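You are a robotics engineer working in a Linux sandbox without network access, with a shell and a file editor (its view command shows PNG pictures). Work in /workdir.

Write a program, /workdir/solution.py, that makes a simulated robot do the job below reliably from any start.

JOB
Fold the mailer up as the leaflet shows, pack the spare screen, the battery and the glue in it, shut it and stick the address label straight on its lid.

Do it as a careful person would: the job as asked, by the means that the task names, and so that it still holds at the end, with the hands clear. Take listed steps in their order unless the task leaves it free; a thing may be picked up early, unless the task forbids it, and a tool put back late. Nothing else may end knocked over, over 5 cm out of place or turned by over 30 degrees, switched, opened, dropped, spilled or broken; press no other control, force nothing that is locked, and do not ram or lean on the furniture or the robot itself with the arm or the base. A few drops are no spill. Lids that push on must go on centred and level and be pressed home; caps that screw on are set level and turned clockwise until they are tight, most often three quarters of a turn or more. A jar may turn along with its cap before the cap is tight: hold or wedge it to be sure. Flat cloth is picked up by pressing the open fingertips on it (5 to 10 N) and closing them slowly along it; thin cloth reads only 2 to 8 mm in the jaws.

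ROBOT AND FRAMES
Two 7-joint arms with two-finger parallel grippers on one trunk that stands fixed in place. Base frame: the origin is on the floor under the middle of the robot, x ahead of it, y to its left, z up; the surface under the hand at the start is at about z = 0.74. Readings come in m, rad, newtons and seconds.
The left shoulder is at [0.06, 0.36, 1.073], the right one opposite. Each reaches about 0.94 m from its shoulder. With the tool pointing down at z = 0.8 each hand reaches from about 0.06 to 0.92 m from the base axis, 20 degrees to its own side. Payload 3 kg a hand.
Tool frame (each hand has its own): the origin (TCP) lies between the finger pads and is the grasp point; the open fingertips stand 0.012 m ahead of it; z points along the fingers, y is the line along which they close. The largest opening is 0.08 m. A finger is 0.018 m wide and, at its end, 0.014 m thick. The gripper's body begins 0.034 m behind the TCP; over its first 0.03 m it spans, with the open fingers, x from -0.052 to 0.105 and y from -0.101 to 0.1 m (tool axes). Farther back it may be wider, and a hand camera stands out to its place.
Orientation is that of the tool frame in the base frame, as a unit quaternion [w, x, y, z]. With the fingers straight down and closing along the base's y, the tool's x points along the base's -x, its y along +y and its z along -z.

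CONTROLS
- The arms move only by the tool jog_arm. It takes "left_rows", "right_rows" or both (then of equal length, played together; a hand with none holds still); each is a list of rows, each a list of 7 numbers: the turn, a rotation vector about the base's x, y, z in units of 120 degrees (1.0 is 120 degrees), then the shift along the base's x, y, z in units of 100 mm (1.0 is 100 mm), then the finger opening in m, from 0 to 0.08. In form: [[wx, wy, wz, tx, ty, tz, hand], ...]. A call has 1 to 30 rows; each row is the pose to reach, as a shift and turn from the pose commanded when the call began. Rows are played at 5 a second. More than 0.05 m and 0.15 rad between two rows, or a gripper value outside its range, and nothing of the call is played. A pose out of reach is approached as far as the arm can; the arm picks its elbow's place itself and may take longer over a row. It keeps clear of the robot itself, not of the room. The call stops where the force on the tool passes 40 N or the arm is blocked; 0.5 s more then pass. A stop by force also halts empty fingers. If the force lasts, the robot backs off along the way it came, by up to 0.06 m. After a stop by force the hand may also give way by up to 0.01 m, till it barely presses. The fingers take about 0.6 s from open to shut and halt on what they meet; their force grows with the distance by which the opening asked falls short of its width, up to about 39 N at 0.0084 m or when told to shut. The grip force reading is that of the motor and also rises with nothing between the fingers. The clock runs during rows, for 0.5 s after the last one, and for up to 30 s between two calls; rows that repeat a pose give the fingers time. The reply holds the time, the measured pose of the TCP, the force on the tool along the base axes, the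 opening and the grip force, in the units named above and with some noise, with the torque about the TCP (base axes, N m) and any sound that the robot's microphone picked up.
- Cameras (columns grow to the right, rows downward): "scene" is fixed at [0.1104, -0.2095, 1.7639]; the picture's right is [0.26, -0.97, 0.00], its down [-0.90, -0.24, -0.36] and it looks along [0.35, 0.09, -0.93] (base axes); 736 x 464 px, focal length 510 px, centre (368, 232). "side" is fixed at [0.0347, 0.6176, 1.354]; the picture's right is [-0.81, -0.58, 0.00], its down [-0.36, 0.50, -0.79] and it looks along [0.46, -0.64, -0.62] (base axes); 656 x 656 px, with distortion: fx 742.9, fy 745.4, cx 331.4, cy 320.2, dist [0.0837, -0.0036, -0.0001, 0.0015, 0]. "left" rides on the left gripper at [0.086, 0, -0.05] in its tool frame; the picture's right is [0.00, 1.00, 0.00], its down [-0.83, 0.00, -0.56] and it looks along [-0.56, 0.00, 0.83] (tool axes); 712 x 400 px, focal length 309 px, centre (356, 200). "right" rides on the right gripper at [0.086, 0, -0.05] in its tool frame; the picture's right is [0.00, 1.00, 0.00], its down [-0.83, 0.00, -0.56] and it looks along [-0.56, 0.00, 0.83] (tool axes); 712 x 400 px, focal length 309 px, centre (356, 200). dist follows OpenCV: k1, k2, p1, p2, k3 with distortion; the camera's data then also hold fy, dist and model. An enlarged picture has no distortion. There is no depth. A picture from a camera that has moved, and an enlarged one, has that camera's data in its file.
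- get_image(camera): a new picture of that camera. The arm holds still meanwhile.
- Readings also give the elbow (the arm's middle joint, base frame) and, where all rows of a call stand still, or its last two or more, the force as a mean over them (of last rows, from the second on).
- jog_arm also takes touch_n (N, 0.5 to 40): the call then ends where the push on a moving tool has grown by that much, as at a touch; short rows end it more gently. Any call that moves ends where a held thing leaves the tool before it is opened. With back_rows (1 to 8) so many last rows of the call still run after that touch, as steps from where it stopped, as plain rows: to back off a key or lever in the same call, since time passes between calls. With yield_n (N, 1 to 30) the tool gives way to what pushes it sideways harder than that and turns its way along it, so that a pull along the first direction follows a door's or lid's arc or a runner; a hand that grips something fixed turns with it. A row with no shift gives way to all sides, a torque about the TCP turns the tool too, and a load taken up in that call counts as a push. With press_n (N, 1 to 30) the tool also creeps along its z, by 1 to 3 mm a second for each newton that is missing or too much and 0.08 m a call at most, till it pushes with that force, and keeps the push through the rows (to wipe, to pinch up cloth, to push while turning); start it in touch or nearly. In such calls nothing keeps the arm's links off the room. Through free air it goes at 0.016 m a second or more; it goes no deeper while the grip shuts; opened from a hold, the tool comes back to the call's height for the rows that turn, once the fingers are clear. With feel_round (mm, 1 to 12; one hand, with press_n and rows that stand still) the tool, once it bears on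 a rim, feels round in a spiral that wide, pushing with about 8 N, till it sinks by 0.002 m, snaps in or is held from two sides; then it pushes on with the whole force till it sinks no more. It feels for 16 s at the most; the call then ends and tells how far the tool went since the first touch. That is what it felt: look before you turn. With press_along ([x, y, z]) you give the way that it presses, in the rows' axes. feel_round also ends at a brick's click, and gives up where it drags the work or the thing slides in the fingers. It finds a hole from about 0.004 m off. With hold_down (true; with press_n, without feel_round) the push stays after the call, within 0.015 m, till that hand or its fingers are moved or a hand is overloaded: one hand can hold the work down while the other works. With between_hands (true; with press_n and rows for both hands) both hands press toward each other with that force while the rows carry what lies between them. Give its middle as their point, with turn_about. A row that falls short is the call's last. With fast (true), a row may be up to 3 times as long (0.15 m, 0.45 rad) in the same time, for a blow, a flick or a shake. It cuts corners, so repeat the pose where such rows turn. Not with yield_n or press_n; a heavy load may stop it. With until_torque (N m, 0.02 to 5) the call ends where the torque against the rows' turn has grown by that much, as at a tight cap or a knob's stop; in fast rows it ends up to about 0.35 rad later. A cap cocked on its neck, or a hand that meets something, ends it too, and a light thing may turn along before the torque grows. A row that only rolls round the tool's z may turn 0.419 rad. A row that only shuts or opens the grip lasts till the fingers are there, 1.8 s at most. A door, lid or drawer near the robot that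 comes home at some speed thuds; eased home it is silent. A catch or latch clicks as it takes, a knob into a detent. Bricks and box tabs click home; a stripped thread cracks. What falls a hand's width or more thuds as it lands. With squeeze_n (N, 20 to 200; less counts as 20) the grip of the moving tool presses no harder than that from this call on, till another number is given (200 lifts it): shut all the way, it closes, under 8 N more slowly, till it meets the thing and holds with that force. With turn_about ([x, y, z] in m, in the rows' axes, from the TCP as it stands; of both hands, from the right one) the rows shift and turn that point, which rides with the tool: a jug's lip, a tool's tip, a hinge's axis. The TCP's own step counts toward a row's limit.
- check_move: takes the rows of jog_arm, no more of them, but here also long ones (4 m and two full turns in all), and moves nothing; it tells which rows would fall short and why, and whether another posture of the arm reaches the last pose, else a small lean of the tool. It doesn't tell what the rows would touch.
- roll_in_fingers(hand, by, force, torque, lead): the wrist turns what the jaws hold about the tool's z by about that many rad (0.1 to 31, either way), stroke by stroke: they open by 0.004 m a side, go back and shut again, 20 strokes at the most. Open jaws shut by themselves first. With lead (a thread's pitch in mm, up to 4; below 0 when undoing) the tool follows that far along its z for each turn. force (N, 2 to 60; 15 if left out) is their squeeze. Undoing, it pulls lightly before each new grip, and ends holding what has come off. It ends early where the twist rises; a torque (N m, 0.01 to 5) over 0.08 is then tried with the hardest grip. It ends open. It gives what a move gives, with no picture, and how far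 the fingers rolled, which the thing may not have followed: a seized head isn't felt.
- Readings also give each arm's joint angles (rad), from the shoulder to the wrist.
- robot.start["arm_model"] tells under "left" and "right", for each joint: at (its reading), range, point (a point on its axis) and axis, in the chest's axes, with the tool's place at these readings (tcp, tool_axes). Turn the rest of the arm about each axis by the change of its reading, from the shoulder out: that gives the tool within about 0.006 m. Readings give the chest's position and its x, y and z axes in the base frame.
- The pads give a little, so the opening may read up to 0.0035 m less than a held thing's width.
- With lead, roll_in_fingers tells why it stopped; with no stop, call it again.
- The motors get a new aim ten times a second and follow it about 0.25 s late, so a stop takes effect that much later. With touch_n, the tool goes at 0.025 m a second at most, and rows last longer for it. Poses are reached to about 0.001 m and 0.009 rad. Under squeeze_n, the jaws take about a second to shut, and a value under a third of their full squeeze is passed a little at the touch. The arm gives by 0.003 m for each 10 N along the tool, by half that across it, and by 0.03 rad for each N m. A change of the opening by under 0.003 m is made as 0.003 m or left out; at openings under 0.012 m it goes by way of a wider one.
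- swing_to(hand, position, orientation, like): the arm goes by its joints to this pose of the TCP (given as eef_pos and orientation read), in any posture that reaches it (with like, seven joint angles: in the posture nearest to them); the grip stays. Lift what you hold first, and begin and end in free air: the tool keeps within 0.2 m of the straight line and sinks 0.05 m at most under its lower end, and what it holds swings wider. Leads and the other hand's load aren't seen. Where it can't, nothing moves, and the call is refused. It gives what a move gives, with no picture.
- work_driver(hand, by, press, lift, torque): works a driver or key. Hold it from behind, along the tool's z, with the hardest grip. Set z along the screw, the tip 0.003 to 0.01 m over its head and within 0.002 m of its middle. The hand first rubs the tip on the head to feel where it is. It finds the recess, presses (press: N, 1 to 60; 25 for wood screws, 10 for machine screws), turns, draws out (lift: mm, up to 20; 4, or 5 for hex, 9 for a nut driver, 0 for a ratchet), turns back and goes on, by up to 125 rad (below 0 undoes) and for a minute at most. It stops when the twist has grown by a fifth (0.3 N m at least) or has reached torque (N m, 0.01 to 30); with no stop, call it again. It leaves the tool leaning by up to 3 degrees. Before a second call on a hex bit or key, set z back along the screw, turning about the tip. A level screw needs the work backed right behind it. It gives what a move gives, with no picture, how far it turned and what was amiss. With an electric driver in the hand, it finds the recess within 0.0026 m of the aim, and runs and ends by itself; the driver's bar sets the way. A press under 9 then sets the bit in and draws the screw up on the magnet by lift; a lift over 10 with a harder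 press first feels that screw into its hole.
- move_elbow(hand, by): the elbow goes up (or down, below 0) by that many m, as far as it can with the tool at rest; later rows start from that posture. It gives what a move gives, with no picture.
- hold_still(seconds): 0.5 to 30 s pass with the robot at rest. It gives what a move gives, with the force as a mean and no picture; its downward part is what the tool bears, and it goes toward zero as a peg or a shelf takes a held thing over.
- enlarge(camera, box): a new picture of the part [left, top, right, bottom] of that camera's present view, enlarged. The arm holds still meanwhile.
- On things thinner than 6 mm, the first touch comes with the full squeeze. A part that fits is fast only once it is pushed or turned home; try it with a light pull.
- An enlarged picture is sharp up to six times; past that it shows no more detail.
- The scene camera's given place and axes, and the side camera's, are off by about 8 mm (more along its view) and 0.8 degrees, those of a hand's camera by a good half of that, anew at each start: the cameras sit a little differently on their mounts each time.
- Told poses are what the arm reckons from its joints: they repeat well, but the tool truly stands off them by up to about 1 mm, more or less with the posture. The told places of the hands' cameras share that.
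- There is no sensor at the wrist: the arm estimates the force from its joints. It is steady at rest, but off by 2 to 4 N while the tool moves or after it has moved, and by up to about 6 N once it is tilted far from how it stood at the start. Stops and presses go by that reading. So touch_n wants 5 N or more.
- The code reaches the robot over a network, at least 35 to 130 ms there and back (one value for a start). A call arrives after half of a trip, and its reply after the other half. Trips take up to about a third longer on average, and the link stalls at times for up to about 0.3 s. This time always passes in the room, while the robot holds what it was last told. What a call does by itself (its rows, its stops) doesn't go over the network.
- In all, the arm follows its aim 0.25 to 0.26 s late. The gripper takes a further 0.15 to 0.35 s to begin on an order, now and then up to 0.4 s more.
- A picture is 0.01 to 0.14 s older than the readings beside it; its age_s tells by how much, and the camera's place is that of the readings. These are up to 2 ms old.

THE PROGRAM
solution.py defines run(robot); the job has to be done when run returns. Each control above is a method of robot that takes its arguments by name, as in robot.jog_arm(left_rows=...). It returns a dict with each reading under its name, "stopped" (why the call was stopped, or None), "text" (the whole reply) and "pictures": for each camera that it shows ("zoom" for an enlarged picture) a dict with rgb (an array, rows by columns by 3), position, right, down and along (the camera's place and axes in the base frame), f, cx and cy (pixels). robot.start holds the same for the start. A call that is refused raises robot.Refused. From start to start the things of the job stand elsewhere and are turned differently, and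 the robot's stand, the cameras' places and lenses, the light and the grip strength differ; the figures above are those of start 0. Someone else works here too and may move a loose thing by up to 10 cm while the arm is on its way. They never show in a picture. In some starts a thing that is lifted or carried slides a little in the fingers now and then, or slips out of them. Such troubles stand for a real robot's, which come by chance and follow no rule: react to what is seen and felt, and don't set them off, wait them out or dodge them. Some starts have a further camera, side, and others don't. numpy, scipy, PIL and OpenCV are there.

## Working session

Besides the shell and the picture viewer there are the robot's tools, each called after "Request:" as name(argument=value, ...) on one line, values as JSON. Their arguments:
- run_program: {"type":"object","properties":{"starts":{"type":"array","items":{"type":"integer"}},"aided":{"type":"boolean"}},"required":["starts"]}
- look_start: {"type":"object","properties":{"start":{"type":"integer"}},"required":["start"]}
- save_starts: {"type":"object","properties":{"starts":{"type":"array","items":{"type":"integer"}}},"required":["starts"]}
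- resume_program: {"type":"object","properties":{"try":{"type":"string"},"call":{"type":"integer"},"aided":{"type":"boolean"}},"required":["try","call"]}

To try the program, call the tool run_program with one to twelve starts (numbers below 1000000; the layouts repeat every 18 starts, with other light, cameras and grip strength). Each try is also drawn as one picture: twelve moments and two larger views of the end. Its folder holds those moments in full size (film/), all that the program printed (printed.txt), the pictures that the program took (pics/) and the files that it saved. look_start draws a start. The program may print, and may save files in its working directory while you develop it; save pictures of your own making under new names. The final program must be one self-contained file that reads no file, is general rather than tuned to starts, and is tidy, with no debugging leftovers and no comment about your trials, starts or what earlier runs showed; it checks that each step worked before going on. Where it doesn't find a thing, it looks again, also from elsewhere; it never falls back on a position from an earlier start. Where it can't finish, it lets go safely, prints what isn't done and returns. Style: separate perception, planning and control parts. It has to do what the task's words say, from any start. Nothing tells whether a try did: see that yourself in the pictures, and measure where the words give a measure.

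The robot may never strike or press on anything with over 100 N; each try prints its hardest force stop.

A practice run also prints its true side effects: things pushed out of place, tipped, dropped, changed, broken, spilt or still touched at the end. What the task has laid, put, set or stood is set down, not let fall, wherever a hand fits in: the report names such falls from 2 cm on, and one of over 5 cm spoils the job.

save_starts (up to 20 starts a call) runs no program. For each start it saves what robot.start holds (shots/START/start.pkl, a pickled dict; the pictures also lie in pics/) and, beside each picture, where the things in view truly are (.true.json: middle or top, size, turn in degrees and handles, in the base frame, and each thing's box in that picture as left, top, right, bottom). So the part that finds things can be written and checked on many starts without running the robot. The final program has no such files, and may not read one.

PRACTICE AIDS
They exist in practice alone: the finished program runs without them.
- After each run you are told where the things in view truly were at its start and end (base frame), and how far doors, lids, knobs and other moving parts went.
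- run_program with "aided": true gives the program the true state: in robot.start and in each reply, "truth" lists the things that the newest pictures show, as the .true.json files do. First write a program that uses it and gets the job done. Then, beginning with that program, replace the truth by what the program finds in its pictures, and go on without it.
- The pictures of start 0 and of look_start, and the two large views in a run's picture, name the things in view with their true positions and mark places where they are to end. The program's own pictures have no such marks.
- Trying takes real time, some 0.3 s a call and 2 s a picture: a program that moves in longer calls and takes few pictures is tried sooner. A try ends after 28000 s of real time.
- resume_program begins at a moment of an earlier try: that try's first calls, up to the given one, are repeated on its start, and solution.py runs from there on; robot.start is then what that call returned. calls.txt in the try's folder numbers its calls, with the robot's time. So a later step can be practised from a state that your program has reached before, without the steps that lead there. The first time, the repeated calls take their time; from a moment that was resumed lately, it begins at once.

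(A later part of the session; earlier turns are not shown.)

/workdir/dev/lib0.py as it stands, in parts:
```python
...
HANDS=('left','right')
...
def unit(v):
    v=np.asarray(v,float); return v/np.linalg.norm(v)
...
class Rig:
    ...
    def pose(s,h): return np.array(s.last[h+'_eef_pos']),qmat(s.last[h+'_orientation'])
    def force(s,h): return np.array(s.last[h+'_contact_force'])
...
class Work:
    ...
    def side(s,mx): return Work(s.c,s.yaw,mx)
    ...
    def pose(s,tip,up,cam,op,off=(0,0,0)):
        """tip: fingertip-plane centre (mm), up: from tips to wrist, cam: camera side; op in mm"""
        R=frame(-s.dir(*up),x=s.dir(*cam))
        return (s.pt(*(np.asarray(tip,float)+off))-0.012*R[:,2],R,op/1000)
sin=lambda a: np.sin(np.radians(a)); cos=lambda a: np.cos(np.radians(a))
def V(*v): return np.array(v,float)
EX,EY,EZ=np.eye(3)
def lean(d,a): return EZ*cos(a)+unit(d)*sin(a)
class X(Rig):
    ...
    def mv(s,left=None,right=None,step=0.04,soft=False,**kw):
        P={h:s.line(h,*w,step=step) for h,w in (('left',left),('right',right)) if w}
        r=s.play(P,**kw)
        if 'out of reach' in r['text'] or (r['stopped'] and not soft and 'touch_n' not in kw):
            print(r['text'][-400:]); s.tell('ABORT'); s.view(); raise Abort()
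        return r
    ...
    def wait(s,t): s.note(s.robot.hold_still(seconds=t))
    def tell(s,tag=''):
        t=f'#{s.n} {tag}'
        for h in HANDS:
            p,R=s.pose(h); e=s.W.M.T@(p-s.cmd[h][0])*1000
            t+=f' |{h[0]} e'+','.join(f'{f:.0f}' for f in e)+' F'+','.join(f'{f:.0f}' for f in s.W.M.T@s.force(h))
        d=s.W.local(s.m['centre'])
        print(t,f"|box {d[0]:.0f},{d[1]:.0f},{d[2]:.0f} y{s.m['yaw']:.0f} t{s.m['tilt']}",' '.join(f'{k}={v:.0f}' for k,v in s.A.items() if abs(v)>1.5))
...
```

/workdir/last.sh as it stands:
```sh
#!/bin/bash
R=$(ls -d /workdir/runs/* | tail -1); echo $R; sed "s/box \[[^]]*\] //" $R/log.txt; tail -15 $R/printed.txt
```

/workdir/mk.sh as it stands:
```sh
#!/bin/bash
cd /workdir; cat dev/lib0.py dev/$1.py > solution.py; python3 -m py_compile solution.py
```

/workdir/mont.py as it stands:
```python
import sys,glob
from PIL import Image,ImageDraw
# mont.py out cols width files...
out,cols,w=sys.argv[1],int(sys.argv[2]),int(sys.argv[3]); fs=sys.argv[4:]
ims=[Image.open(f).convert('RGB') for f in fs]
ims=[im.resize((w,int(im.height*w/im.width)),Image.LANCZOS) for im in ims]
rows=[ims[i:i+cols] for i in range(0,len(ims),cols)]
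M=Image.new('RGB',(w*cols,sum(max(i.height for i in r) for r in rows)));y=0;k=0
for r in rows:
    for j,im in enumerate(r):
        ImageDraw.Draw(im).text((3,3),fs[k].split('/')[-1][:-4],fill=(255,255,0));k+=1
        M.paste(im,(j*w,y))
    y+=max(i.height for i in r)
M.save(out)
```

```bash
cd /workdir && ./last.sh; R=$(ls -d runs/* | tail -1); python3 mont.py /tmp/m.png 3 560 $R/pics/*zoom.png
```

```text
/workdir/runs/037_start14
#2 ready |l e1,-1,-0 F-1,-1,3 |r e-1,0,1 F1,-1,1 |box 0,0,2 y-87 t0 Liw=23 Riw=23 Low=8 Row=4
#3 (190, 40, 19, 0) |l e1,-0,1 F-3,-0,3 |r e1,-0,1 F2,2,2 |box -2,0,1 y-87 t0 Liw=48 Riw=45 Ltop=10 Rtop=9 Low=6 Row=4
#4 (150, 72, 19, 0) |l e-0,-0,-0 F-2,-1,4 |r e-0,-0,1 F3,-0,1 |box -2,0,1 y-87 t0 Liw=58 Riw=62 Ltop=13 Rtop=13 Low=26 Row=20
#5 (100, 95, 35, 25) |l e1,0,1 F-4,-2,3 |r e-1,1,1 F2,-0,3 |box -2,0,1 y-86 t0 Liw=55 Riw=64 Ltop=10 Rtop=12 Low=63 Row=55
#6 (55, 95, 45, 46) |l e1,-0,0 F-2,-2,3 |r e-1,0,1 F-0,-1,4 |box -2,0,1 y-86 t0 Liw=52 Riw=63 Ltop=9 Rtop=10 Low=93 Row=84
#8 two point |l e1,0,0 F-2,-2,4 |r e0,-0,1 F1,-2,2 |box -2,0,1 y-86 t0 Liw=59 Riw=71 Ltop=11 Rtop=12 Low=97 Row=88
#9 left back |l e0,0,-0 F-3,-1,1 |r e-0,0,1 F1,-2,2 |box -2,0,1 y-86 t0 Liw=38 Riw=71 Ltop=5 Rtop=12 Low=96 Row=88
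#10 (91, 38, 32, 42) |l e0,-0,0 F-3,-1,2 |r e0,0,1 F1,0,2 |box -2,0,1 y-86 t0 Liw=38 Riw=103 Ltop=5 Rtop=12 Low=96 Row=91
   op 0.0418
#11 (90.5, 30, 20, 38) |l e0,0,0 F-2,-1,2 |r e-0,0,1 F0,-1,2 |box -2,0,1 y-86 t0 Liw=38 Riw=126 Ltop=4 Rtop=9 Low=96 Row=85
   op 0.038
#12 (90.5, 26, 10, 30) |l e0,-0,0 F-2,-2,2 |r e-0,1,1 F1,-1,-1 |box -7,0,1 y-86 t0 Liw=38 Riw=143 Ltop=4 Rtop=8 Low=98 Row=76
   op 0.0312
#13 (90.5, 25, 0, 22) |l e0,-0,0 F-2,-2,2 |r e-0,-0,1 F2,-0,3 |box -8,0,1 y-87 t0 Liw=38 Riw=155 Ltop=4 Rtop=10 Low=99 Row=79
   op 0.0213
#14 (90.5, 25, 0, 14) |l e0,0,0 F-2,-2,2 |r e-0,-0,0 F2,-2,-0 |box -11,1,2 y-87 t0 Liw=38 Riw=154 Ltop=4 Rtop=23 Low=100 Row=75
   op 0.0125
#15 (90.5, 25, 0, 8) |l e0,-0,0 F-2,-2,2 |r e-0,0,0 F2,-0,1 |box -9,1,2 y-87 t0 Liw=38 Riw=154 Ltop=4 Rtop=26 Low=99 Row=76
   op 0.0099
#16 (90.5, 21, 0, 8) |l e0,-0,0 F-2,-1,2 |r e-0,0,4 F5,-4,12 |box -9,1,1 y-87 t0 Liw=38 Riw=154 Ltop=4 Rtop=26 Low=99 Row=76
   op 0.0099
#17 (90.5, 18, 0, 8) |l e0,-0,0 F-2,-1,2 |r e-0,0,7 F7,-7,20 |box -9,1,1 y-87 t0 Liw=38 Riw=154 Ltop=4 Rtop=26 Low=99 Row=76
   op 0.0099
#18 (90.5, 15, 0, 8) |l e0,-0,0 F-2,-2,2 |r e-1,0,10 F9,-9,27 |box -9,1,2 y-87 t0 Liw=38 Riw=154 Ltop=4 Rtop=26 Low=99 Row=76
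   op 0.0099
#20 released |l e1,-0,0 F-2,-2,2 |r e-0,0,1 F0,-1,-0 |box -3,2,1 y-86 t0 Liw=36 Riw=91 Ltop=3 Rtop=11 Low=98 Row=46
```

View /tmp/m.png

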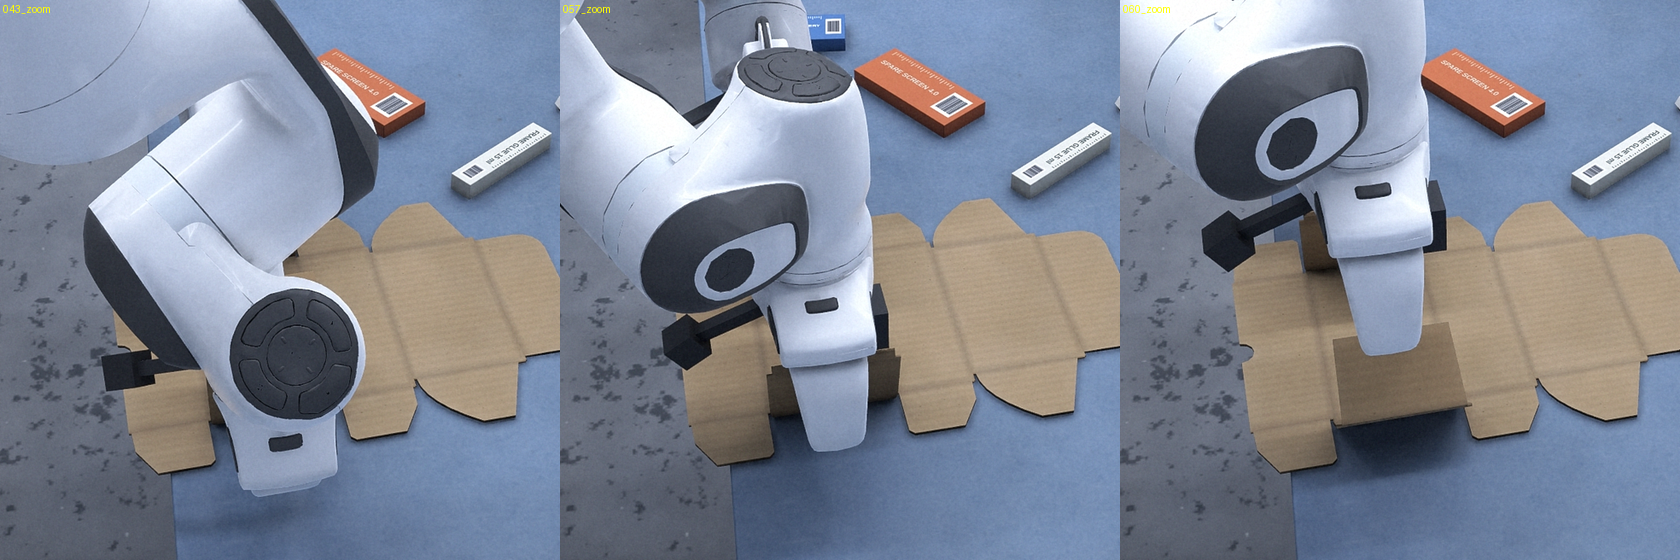

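```bash
cd /workdir && cat >> dev/lib0.py <<'EOF'
def nose(S,x,y,z,a,op=0,out=EX,camera=1):
    """fingers side by side, leaning outward by a; (x,y,z) is the tips' inward edge; camera outward (1) or inward (-1)"""
    u=unit(out)*cos(a)-EZ*sin(a)
    return S.pose(V(x,y,z)+u*8.5,lean(out,a),u*camera,op)
EOF
cat > dev/x5.py <<'EOF'
def main(robot):
    g=X(robot,14); W=g.W; L,R=W.side(-1),W.side(1)
    def both(f,**k): g.mv(left=f(L),right=f(R),**k)
    for Y,k in ((76,'be'),(-76,'fe')):
        both(lambda S:[nose(S,142,Y,90,0),nose(S,138,Y,8,0)])
        both(lambda S:[nose(S,136,Y,0.4,0),nose(S,126,Y,0.4,0)],step=0.003); g.tell('preload')
        arc=lambda S,t,pre: nose(S,85+(45-pre)*cos(t),Y,0.4+(45-pre)*sin(t),0)
        for ts in ((3,7,12),(18,24),(30,36),(42,48)):
            both(lambda S:[arc(S,t,4) for t in ts]); g.tell(ts)
        both(lambda S:[arc(S,42,0),arc(S,30,-4),arc(S,15,-6),arc(S,1,-6)],step=0.02); g.tell('released')
        for x,z in ((120,3),(105,12),(90,22),(78,24),(68,22),(60,19),(55,15)):
            both(lambda S:[nose(S,x,Y,z,0)],step=0.008); g.tell((x,z))
            if x<80 and max(abs(g.force(h)).max() for h in HANDS)>9: break
        g.wait(12)
        both(lambda S:[nose(S,85,Y,35,0),nose(S,125,Y,50,0),nose(S,135,Y,90,0)],step=0.02); g.tell('released')
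EOF
./mk.sh x5
```

```text
(no output)
```

Request:
resume_program(try="030_start14", call=12, aided=true)

```text
start 14: the program ran to its end; ended at 30 s after 10 calls; force stops 1, the hardest at 48 N; side effects: none; picture: runs/038_start14/film.png
truly, at the start (base frame, m): mailer middle [0.449, 0.106, 0.741], turned -86.0 degrees; spare screen middle [0.583, 0.398, 0.748], turned -55.0 degrees; mailer inside top [0.453, 0.106, 0.743], turned -86.0 degrees; battery middle [0.48, 0.523, 0.748], turned -6.0 degrees; glue middle [0.7, 0.265, 0.749], turned -145.0 degrees; address label middle [0.588, -0.326, 0.815], turned -82.0 degrees; mailer left inner wall middle [0.435, 0.297, 0.741], turned to -0.0 degrees (shut 90.0, open 0.0); label feeder middle [0.628, -0.32, 0.777], turned -82.0 degrees; mailer right lid wing middle [0.616, 0.017, 0.741], turned to 0.0 degrees (shut 90.0, open 0.0); mailer left wall top middle [0.437, 0.262, 0.741], turned to -0.0 degrees (shut 90.0, open 0.0); mailer right back ear middle [0.536, 0.005, 0.741], turned to 0.0 degrees (shut 90.0, open 0.0); mailer left outer wall middle [0.44, 0.226, 0.741], turned to -0.0 degrees (shut 90.0, open 0.0); mailer right inner wall middle [0.463, -0.086, 0.741], turned to -0.0 degrees (shut 90.0, open 0.0); mailer left back ear middle [0.521, 0.217, 0.741], turned to 0.0 degrees (shut 90.0, open 0.0); mailer right wall top middle [0.46, -0.051, 0.741], turned to -0.0 degrees (shut 90.0, open 0.0); mailer right outer wall middle [0.457, -0.015, 0.741], turned to -0.0 degrees (shut 90.0, open 0.0)
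truly, at the end (base frame, m): mailer middle [0.452, 0.07, 0.742], turned -85.0 degrees; spare screen middle [0.583, 0.398, 0.748], turned -55.0 degrees; mailer inside top [0.456, 0.071, 0.743], turned -85.0 degrees; battery middle [0.48, 0.523, 0.748], turned -6.0 degrees; glue middle [0.7, 0.265, 0.749], turned -145.0 degrees; address label middle [0.588, -0.326, 0.815], turned -82.0 degrees; mailer right back ear middle [0.541, -0.029, 0.742], turned to 0.0 degrees (shut 90.0, open 0.0); mailer left back ear middle [0.523, 0.183, 0.742], turned to 0.0 degrees (shut 90.0, open 0.0); mailer right outer wall middle [0.462, -0.05, 0.742], turned to 0.1 degrees (shut 90.0, open 0.0); mailer right wall top middle [0.465, -0.086, 0.742], turned to -0.0 degrees (shut 90.0, open 0.0); mailer left outer wall middle [0.442, 0.191, 0.742], turned to -0.0 degrees (shut 90.0, open 0.0); mailer left wall top middle [0.44, 0.227, 0.742], turned to 0.0 degrees (shut 90.0, open 0.0); mailer left lid wing middle [0.604, 0.184, 0.742], turned to 0.1 degrees (shut 90.0, open 0.0); mailer right inner wall middle [0.468, -0.121, 0.742], turned to -0.0 degrees (shut 90.0, open 0.0); mailer right lid wing middle [0.621, -0.017, 0.742], turned to 0.0 degrees (shut 90.0, open 0.0); mailer left inner wall middle [0.437, 0.261, 0.742], turned to 0.0 degrees (shut 90.0, open 0.0)
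truly, parts that move: mailer left inner wall turns from 90 (shut) to 0 (open) degrees: -0 at the start, -0 to -0 on the way, 0 at the end; mailer right lid wing turns from 90 (shut) to 0 (open) degrees: 0 at the start, 0 to 0 on the way, 0 at the end; mailer left wall top turns from 90 (shut) to 0 (open) degrees: -0 at the start, -0 to -0 on the way, 0 at the end; mailer right back ear turns from 90 (shut) to 0 (open) degrees: 0 at the start, 0 to 0.7 on the way, 0 at the end; mailer left outer wall turns from 90 (shut) to 0 (open) degrees: -0 at the start, -0 to 0.1 on the way, -0 at the end; mailer right inner wall turns from 90 (shut) to 0 (open) degrees: -0 at the start, -0 to -0 on the way, -0 at the end; mailer left back ear turns from 90 (shut) to 0 (open) degrees: 0 at the start, 0 to 0.7 on the way, 0 at the end; mailer right wall top turns from 90 (shut) to 0 (open) degrees: -0 at the start, -0 to -0 on the way, -0 at the end
```

```bash
cd /workdir && ./last.sh
```

```text
/workdir/runs/038_start14
#2 preload |l e-4,0,-0 F-10,-1,3 |r e4,1,0 F8,-1,3 |box 0,0,2 y-86 t0 
#3 (3, 7, 12) |l e0,-1,-0 F-1,-2,-1 |r e0,-0,-0 F-1,-1,1 |box 1,-0,2 y-86 t0 
#4 (18, 24) |l e0,0,1 F-1,-2,1 |r e-0,0,0 F2,-0,-0 |box 1,-0,2 y-86 t0 
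#5 (30, 36) |l e-0,0,1 F-1,-2,1 |r e-0,-0,0 F2,0,-0 |box 1,-0,2 y-86 t0 
#6 (42, 48) |l e0,-0,0 F-0,-0,0 |r e1,0,-0 F-1,0,1 |box 1,-0,2 y-86 t0 
#7 released |l e0,-0,0 F-1,-1,1 |r e0,-1,0 F-0,0,1 |box 1,-0,2 y-86 t0 
#8 (120, 3) |l e-9,-0,-1 F-24,0,2 |r e10,1,-1 F22,-0,3 |box 1,-0,2 y-86 t0 
STOP 9 stopped in row 3 (left hand): the force on the tool passed its limit at 48 N (the readings are from after the stop); the commanded pose is now the measured one
e tool's z of: [3.316, -4.014]
right joints allow a turn about the tool's z of: [3.84, -3.316]
chest position: [-0.0001, 0.0, 1.073]
chest axes: [[1.0, 0.0, -0.0001], [0.0, 1.0, 0.0], [0.0001, 0.0, 1.0]]
stops so far: 1, the hardest at 48 N
stopped in row 3 (left hand): the force on the tool passed its limit at 48 N (the readings are from after the stop); the commanded pose is now the measured one
#9 ABORT |l e0,0,0 F-1,-0,2 |r e0,0,0 F-0,-0,-0 |box 2,1,2 y-85 t0 
```

```bash
cd /workdir; ls; ls dev; cat dev/lib0.py; cat mk.sh last.sh
```

```text
__pycache__
dev
geo.py
last.sh
mk.sh
mont.py
pics
rect.py
runs
shots
solution.py
start0
survey.py
tab.py
e1.py
e10.py
e11.py
e12.py
e13.py
e14.py
e15.py
e16.py
e17.py
e18.py
e2.py
e3.py
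e4.py
e5.py
e6.py
e7.py
e8.py
e9.py
lib0.py
x1.py
x2.py
x3.py
x4.py
x5.py
import numpy as np, time, pickle, os
from scipy.spatial.transform import Rotation as Rot
from PIL import Image
np.set_printoptions(precision=4, suppress=True, linewidth=200)
HANDS=('left','right')
_log=open('log.txt','w',buffering=1)
import builtins
def print(*a,**k): builtins.print(*a,**k,file=_log)
SHORT={'front wall':'F','back wall':'B','lid':'LID','tuck flap':'T'}
for _s in ('left','right'):
    for _n,_k in (('front ear','fe'),('back ear','be'),('outer wall','ow'),('wall top','top'),('inner wall','iw'),('lid wing','wing')): SHORT[_s+' '+_n]=_s[0].upper()+_k
def unit(v):
    v=np.asarray(v,float); return v/np.linalg.norm(v)
def rotv(v): return Rot.from_rotvec(v).as_matrix()
def rz(a): return rotv([0,0,a])
def frame(z,y=None,x=None):
    z=unit(z)
    if y is not None:
        y=np.asarray(y,float); y=unit(y-z*(y@z)); x=np.cross(y,z)
    else:
        x=np.asarray(x,float); x=unit(x-z*(x@z)); y=np.cross(z,x)
    return np.c_[x,y,z]
def qmat(q): return Rot.from_quat([q[1],q[2],q[3],q[0]]).as_matrix()
class Rig:
    def __init__(s,robot):
        s.robot=robot; s.last=robot.start; s.n=0; s.cmd={}
        if 'left_eef_pos' not in s.last: s.note(robot.hold_still(seconds=0.5))
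        for h in HANDS: s.sync(h); s.cmd[h][2]=min(0.08,max(0,s.last[h+'_opening']))
    def note(s,r):
        s.n+=1
        if 'left_eef_pos' in r: s.last=r
        s.reply=r
        return r
    def pose(s,h): return np.array(s.last[h+'_eef_pos']),qmat(s.last[h+'_orientation'])
    def force(s,h): return np.array(s.last[h+'_contact_force'])
    def sync(s,h):
        p,R=s.pose(h); s.cmd[h]=[p,R,s.cmd[h][2] if h in s.cmd else 0.08]
    def rows(s,h,path):
        p0,R0,_=s.cmd[h]
        return [[*map(float,Rot.from_matrix(R@R0.T).as_rotvec()/np.radians(120)),*map(float,(p-p0)/0.1),float(g)] for p,R,g in path]
    def play(s,paths,**kw):
        n=max(len(p) for p in paths.values())
        paths={h:list(p)+[p[-1]]*(n-len(p)) for h,p in paths.items()}
        for i in range(0,n,30):
            r=s.note(s.robot.jog_arm(**{h+'_rows':s.rows(h,p[i:i+30]) for h,p in paths.items()},**kw))
            for h,p in paths.items(): s.cmd[h]=list(p[i:i+30][-1])
            if r['stopped']:
                print('STOP',s.n,r['stopped'])
                for h in paths: s.sync(h)
                return r
        return r
    def line(s,h,*wps,step=0.04,turn=0.13):
        out=[];cur=s.cmd[h]
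        for w in wps:
            p=cur[0] if w[0] is None else np.asarray(w[0],float); R=cur[1] if len(w)<2 or w[1] is None else w[1]; g=cur[2] if len(w)<3 or w[2] is None else w[2]
            st=w[3] if len(w)>3 else step
            rv=Rot.from_matrix(R@cur[1].T).as_rotvec()
            n=max(1,int(np.ceil(max(np.linalg.norm(p-cur[0])/st,np.linalg.norm(rv)/turn)-1e-9)))
            out+=[(cur[0]+(p-cur[0])*k/n,rotv(rv*k/n)@cur[1],g) for k in range(1,n+1)]
            cur=[p,R,g]
        return out
    def go(s,h,*wps,step=0.04,**kw): return s.play({h:s.line(h,*wps,step=step)},**kw)
    def free(s,h):
        want=list(s.cmd[h]); p,R=s.pose(h)
        if np.linalg.norm(p-want[0])>0.0015 or np.linalg.norm(Rot.from_matrix(R@want[1].T).as_rotvec())>0.012:
            s.sync(h); s.go(h,want)
    def show(s,tag=''):
        t=f'#{s.n} t={s.last["time_s"]} {tag}'
        for h in HANDS:
            p,R=s.pose(h)
            t+=f' | {h[0]} e{np.linalg.norm(p-s.cmd[h][0])*1000:.1f}/{np.degrees(np.linalg.norm(Rot.from_matrix(R@s.cmd[h][1].T).as_rotvec())):.1f} F'+','.join(f'{f:.0f}' for f in s.force(h))
        print(t,'|',angles(s.last))
        base=('time_s','left_','right_','chest','left joints allow','right joints allow')
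        for l in s.last['text'].split('\n'):
            if not l.startswith(base+('stops so far',)): print('     >',l[:150])
    def pic(s,cam): return s.note(s.robot.get_image(camera=cam))['pictures'][cam]
    def zoom(s,cam,P,size):
        c=s.cams[cam]
        d=np.asarray(P)-c['position']; z=d@c['along']
        u=c['cx']+c['f']*(d@c['right'])/z; v=c['cy']+c['f']*(d@c['down'])/z
        H,W=c['rgb'].shape[:2]; hh=c['f']*size/z/2; hw=hh*W/H
        u=np.clip(u,hw,W-hw); v=np.clip(v,hh,H-hh)
        return s.note(s.robot.enlarge(camera=cam,box=[int(u-hw),int(v-hh),int(u+hw),int(v+hh)]))['pictures']['zoom']
def truth(r): return {t['name']:t for t in r.get('truth',[])}
def angles(r):
    T=truth(r)
    m=T.get('mailer')
    return (f"box {m['centre']} {m['yaw']} tilt {m['tilt']} " if m else '')+' '.join(f"{SHORT[n[7:]]}={t['now']:.0f}" for n,t in sorted(T.items()) if 'now' in t and abs(t['now'])>0.5)
class Abort(Exception): pass
class Work:
    """mm frame on the table, optionally mirrored in x"""
    def __init__(s,c,yaw,mx=1):
        s.c=np.array([c[0],c[1],0.74]); s.yaw=yaw; s.M=rz(yaw)@np.diag([mx,1,1.])
    def side(s,mx): return Work(s.c,s.yaw,mx)
    def pt(s,*v): return s.c+s.M@np.array(v,float)/1000
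    def dir(s,*v): return s.M@np.array(v,float)
    def local(s,p): return s.M.T@(np.asarray(p)-s.c)*1000
    def pose(s,tip,up,cam,op,off=(0,0,0)):
        """tip: fingertip-plane centre (mm), up: from tips to wrist, cam: camera side; op in mm"""
        R=frame(-s.dir(*up),x=s.dir(*cam))
        return (s.pt(*(np.asarray(tip,float)+off))-0.012*R[:,2],R,op/1000)
sin=lambda a: np.sin(np.radians(a)); cos=lambda a: np.cos(np.radians(a))
def V(*v): return np.array(v,float)
EX,EY,EZ=np.eye(3)
def lean(d,a): return EZ*cos(a)+unit(d)*sin(a)
class X(Rig):
    def __init__(s,robot,start):
        super().__init__(robot); s.cams=pickle.load(open(f'/workdir/shots/{start}/start.pkl','rb'))['pictures']; s.A={}; s.seen(s.last); s.locate()
    def seen(s,r):
        for n,t in truth(r).items():
            if 'now' in t: s.A[SHORT[n[7:]]]=t['now']
            if n=='mailer': s.m=t
    def note(s,r):
        super().note(r)
        if hasattr(s,'A'): s.seen(r)
        for l in r['text'].split('\n'):
            if not l.startswith(('time_s','left_','right_','chest','left joints allow','right joints allow','stops so far')) and l.strip() and 'pictures' not in r: print('     >',l[:170])
        return r
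    def locate(s):
        s.W=Work(s.m['centre'],np.radians(s.m['yaw'])); return s.W
    def mv(s,left=None,right=None,step=0.04,soft=False,**kw):
        P={h:s.line(h,*w,step=step) for h,w in (('left',left),('right',right)) if w}
        r=s.play(P,**kw)
        if 'out of reach' in r['text'] or (r['stopped'] and not soft and 'touch_n' not in kw):
            print(r['text'][-400:]); s.tell('ABORT'); s.view(); raise Abort()
        return r
    def up(s,h,dz): return (s.cmd[h][0]+[0,0,dz/1000],)
    def wait(s,t): s.note(s.robot.hold_still(seconds=t))
    def tell(s,tag=''):
        t=f'#{s.n} {tag}'
        for h in HANDS:
            p,R=s.pose(h); e=s.W.M.T@(p-s.cmd[h][0])*1000
            t+=f' |{h[0]} e'+','.join(f'{f:.0f}' for f in e)+' F'+','.join(f'{f:.0f}' for f in s.W.M.T@s.force(h))
        d=s.W.local(s.m['centre'])
        print(t,f"|box {d[0]:.0f},{d[1]:.0f},{d[2]:.0f} y{s.m['yaw']:.0f} t{s.m['tilt']}",' '.join(f'{k}={v:.0f}' for k,v in s.A.items() if abs(v)>1.5))
    def view(s,P=(0,30,60),size=0.45,cam='side'): s.zoom(cam,s.W.pt(*P),size)
def run(robot):
    try: main(robot)
    except Abort: pass
def jaw(S,x,y,z,a,op,finger='outer',edge='pad',out=EX,cam=-EY):
    """closing along `out`, leaning outward by a; (x,y,z) is the lower edge of one finger"""
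    up=lean(out,a); u=unit(out)*cos(a)-EZ*sin(a)
    d=(op/2+(13.3 if edge=='back' else 0))*(1 if finger=='outer' else -1)
    return S.pose(V(x,y,z)-u*d,up,cam,op)
def nose(S,x,y,z,a,op=0,out=EX,camera=1):
    """fingers side by side, leaning outward by a; (x,y,z) is the tips' inward edge; camera outward (1) or inward (-1)"""
    u=unit(out)*cos(a)-EZ*sin(a)
    return S.pose(V(x,y,z)+u*8.5,lean(out,a),u*camera,op)
#!/bin/bash
cd /workdir; cat dev/lib0.py dev/$1.py > solution.py; python3 -m py_compile solution.py
#!/bin/bash
R=$(ls -d /workdir/runs/* | tail -1); echo $R; sed "s/box \[[^]]*\] //" $R/log.txt; tail -15 $R/printed.txt
```

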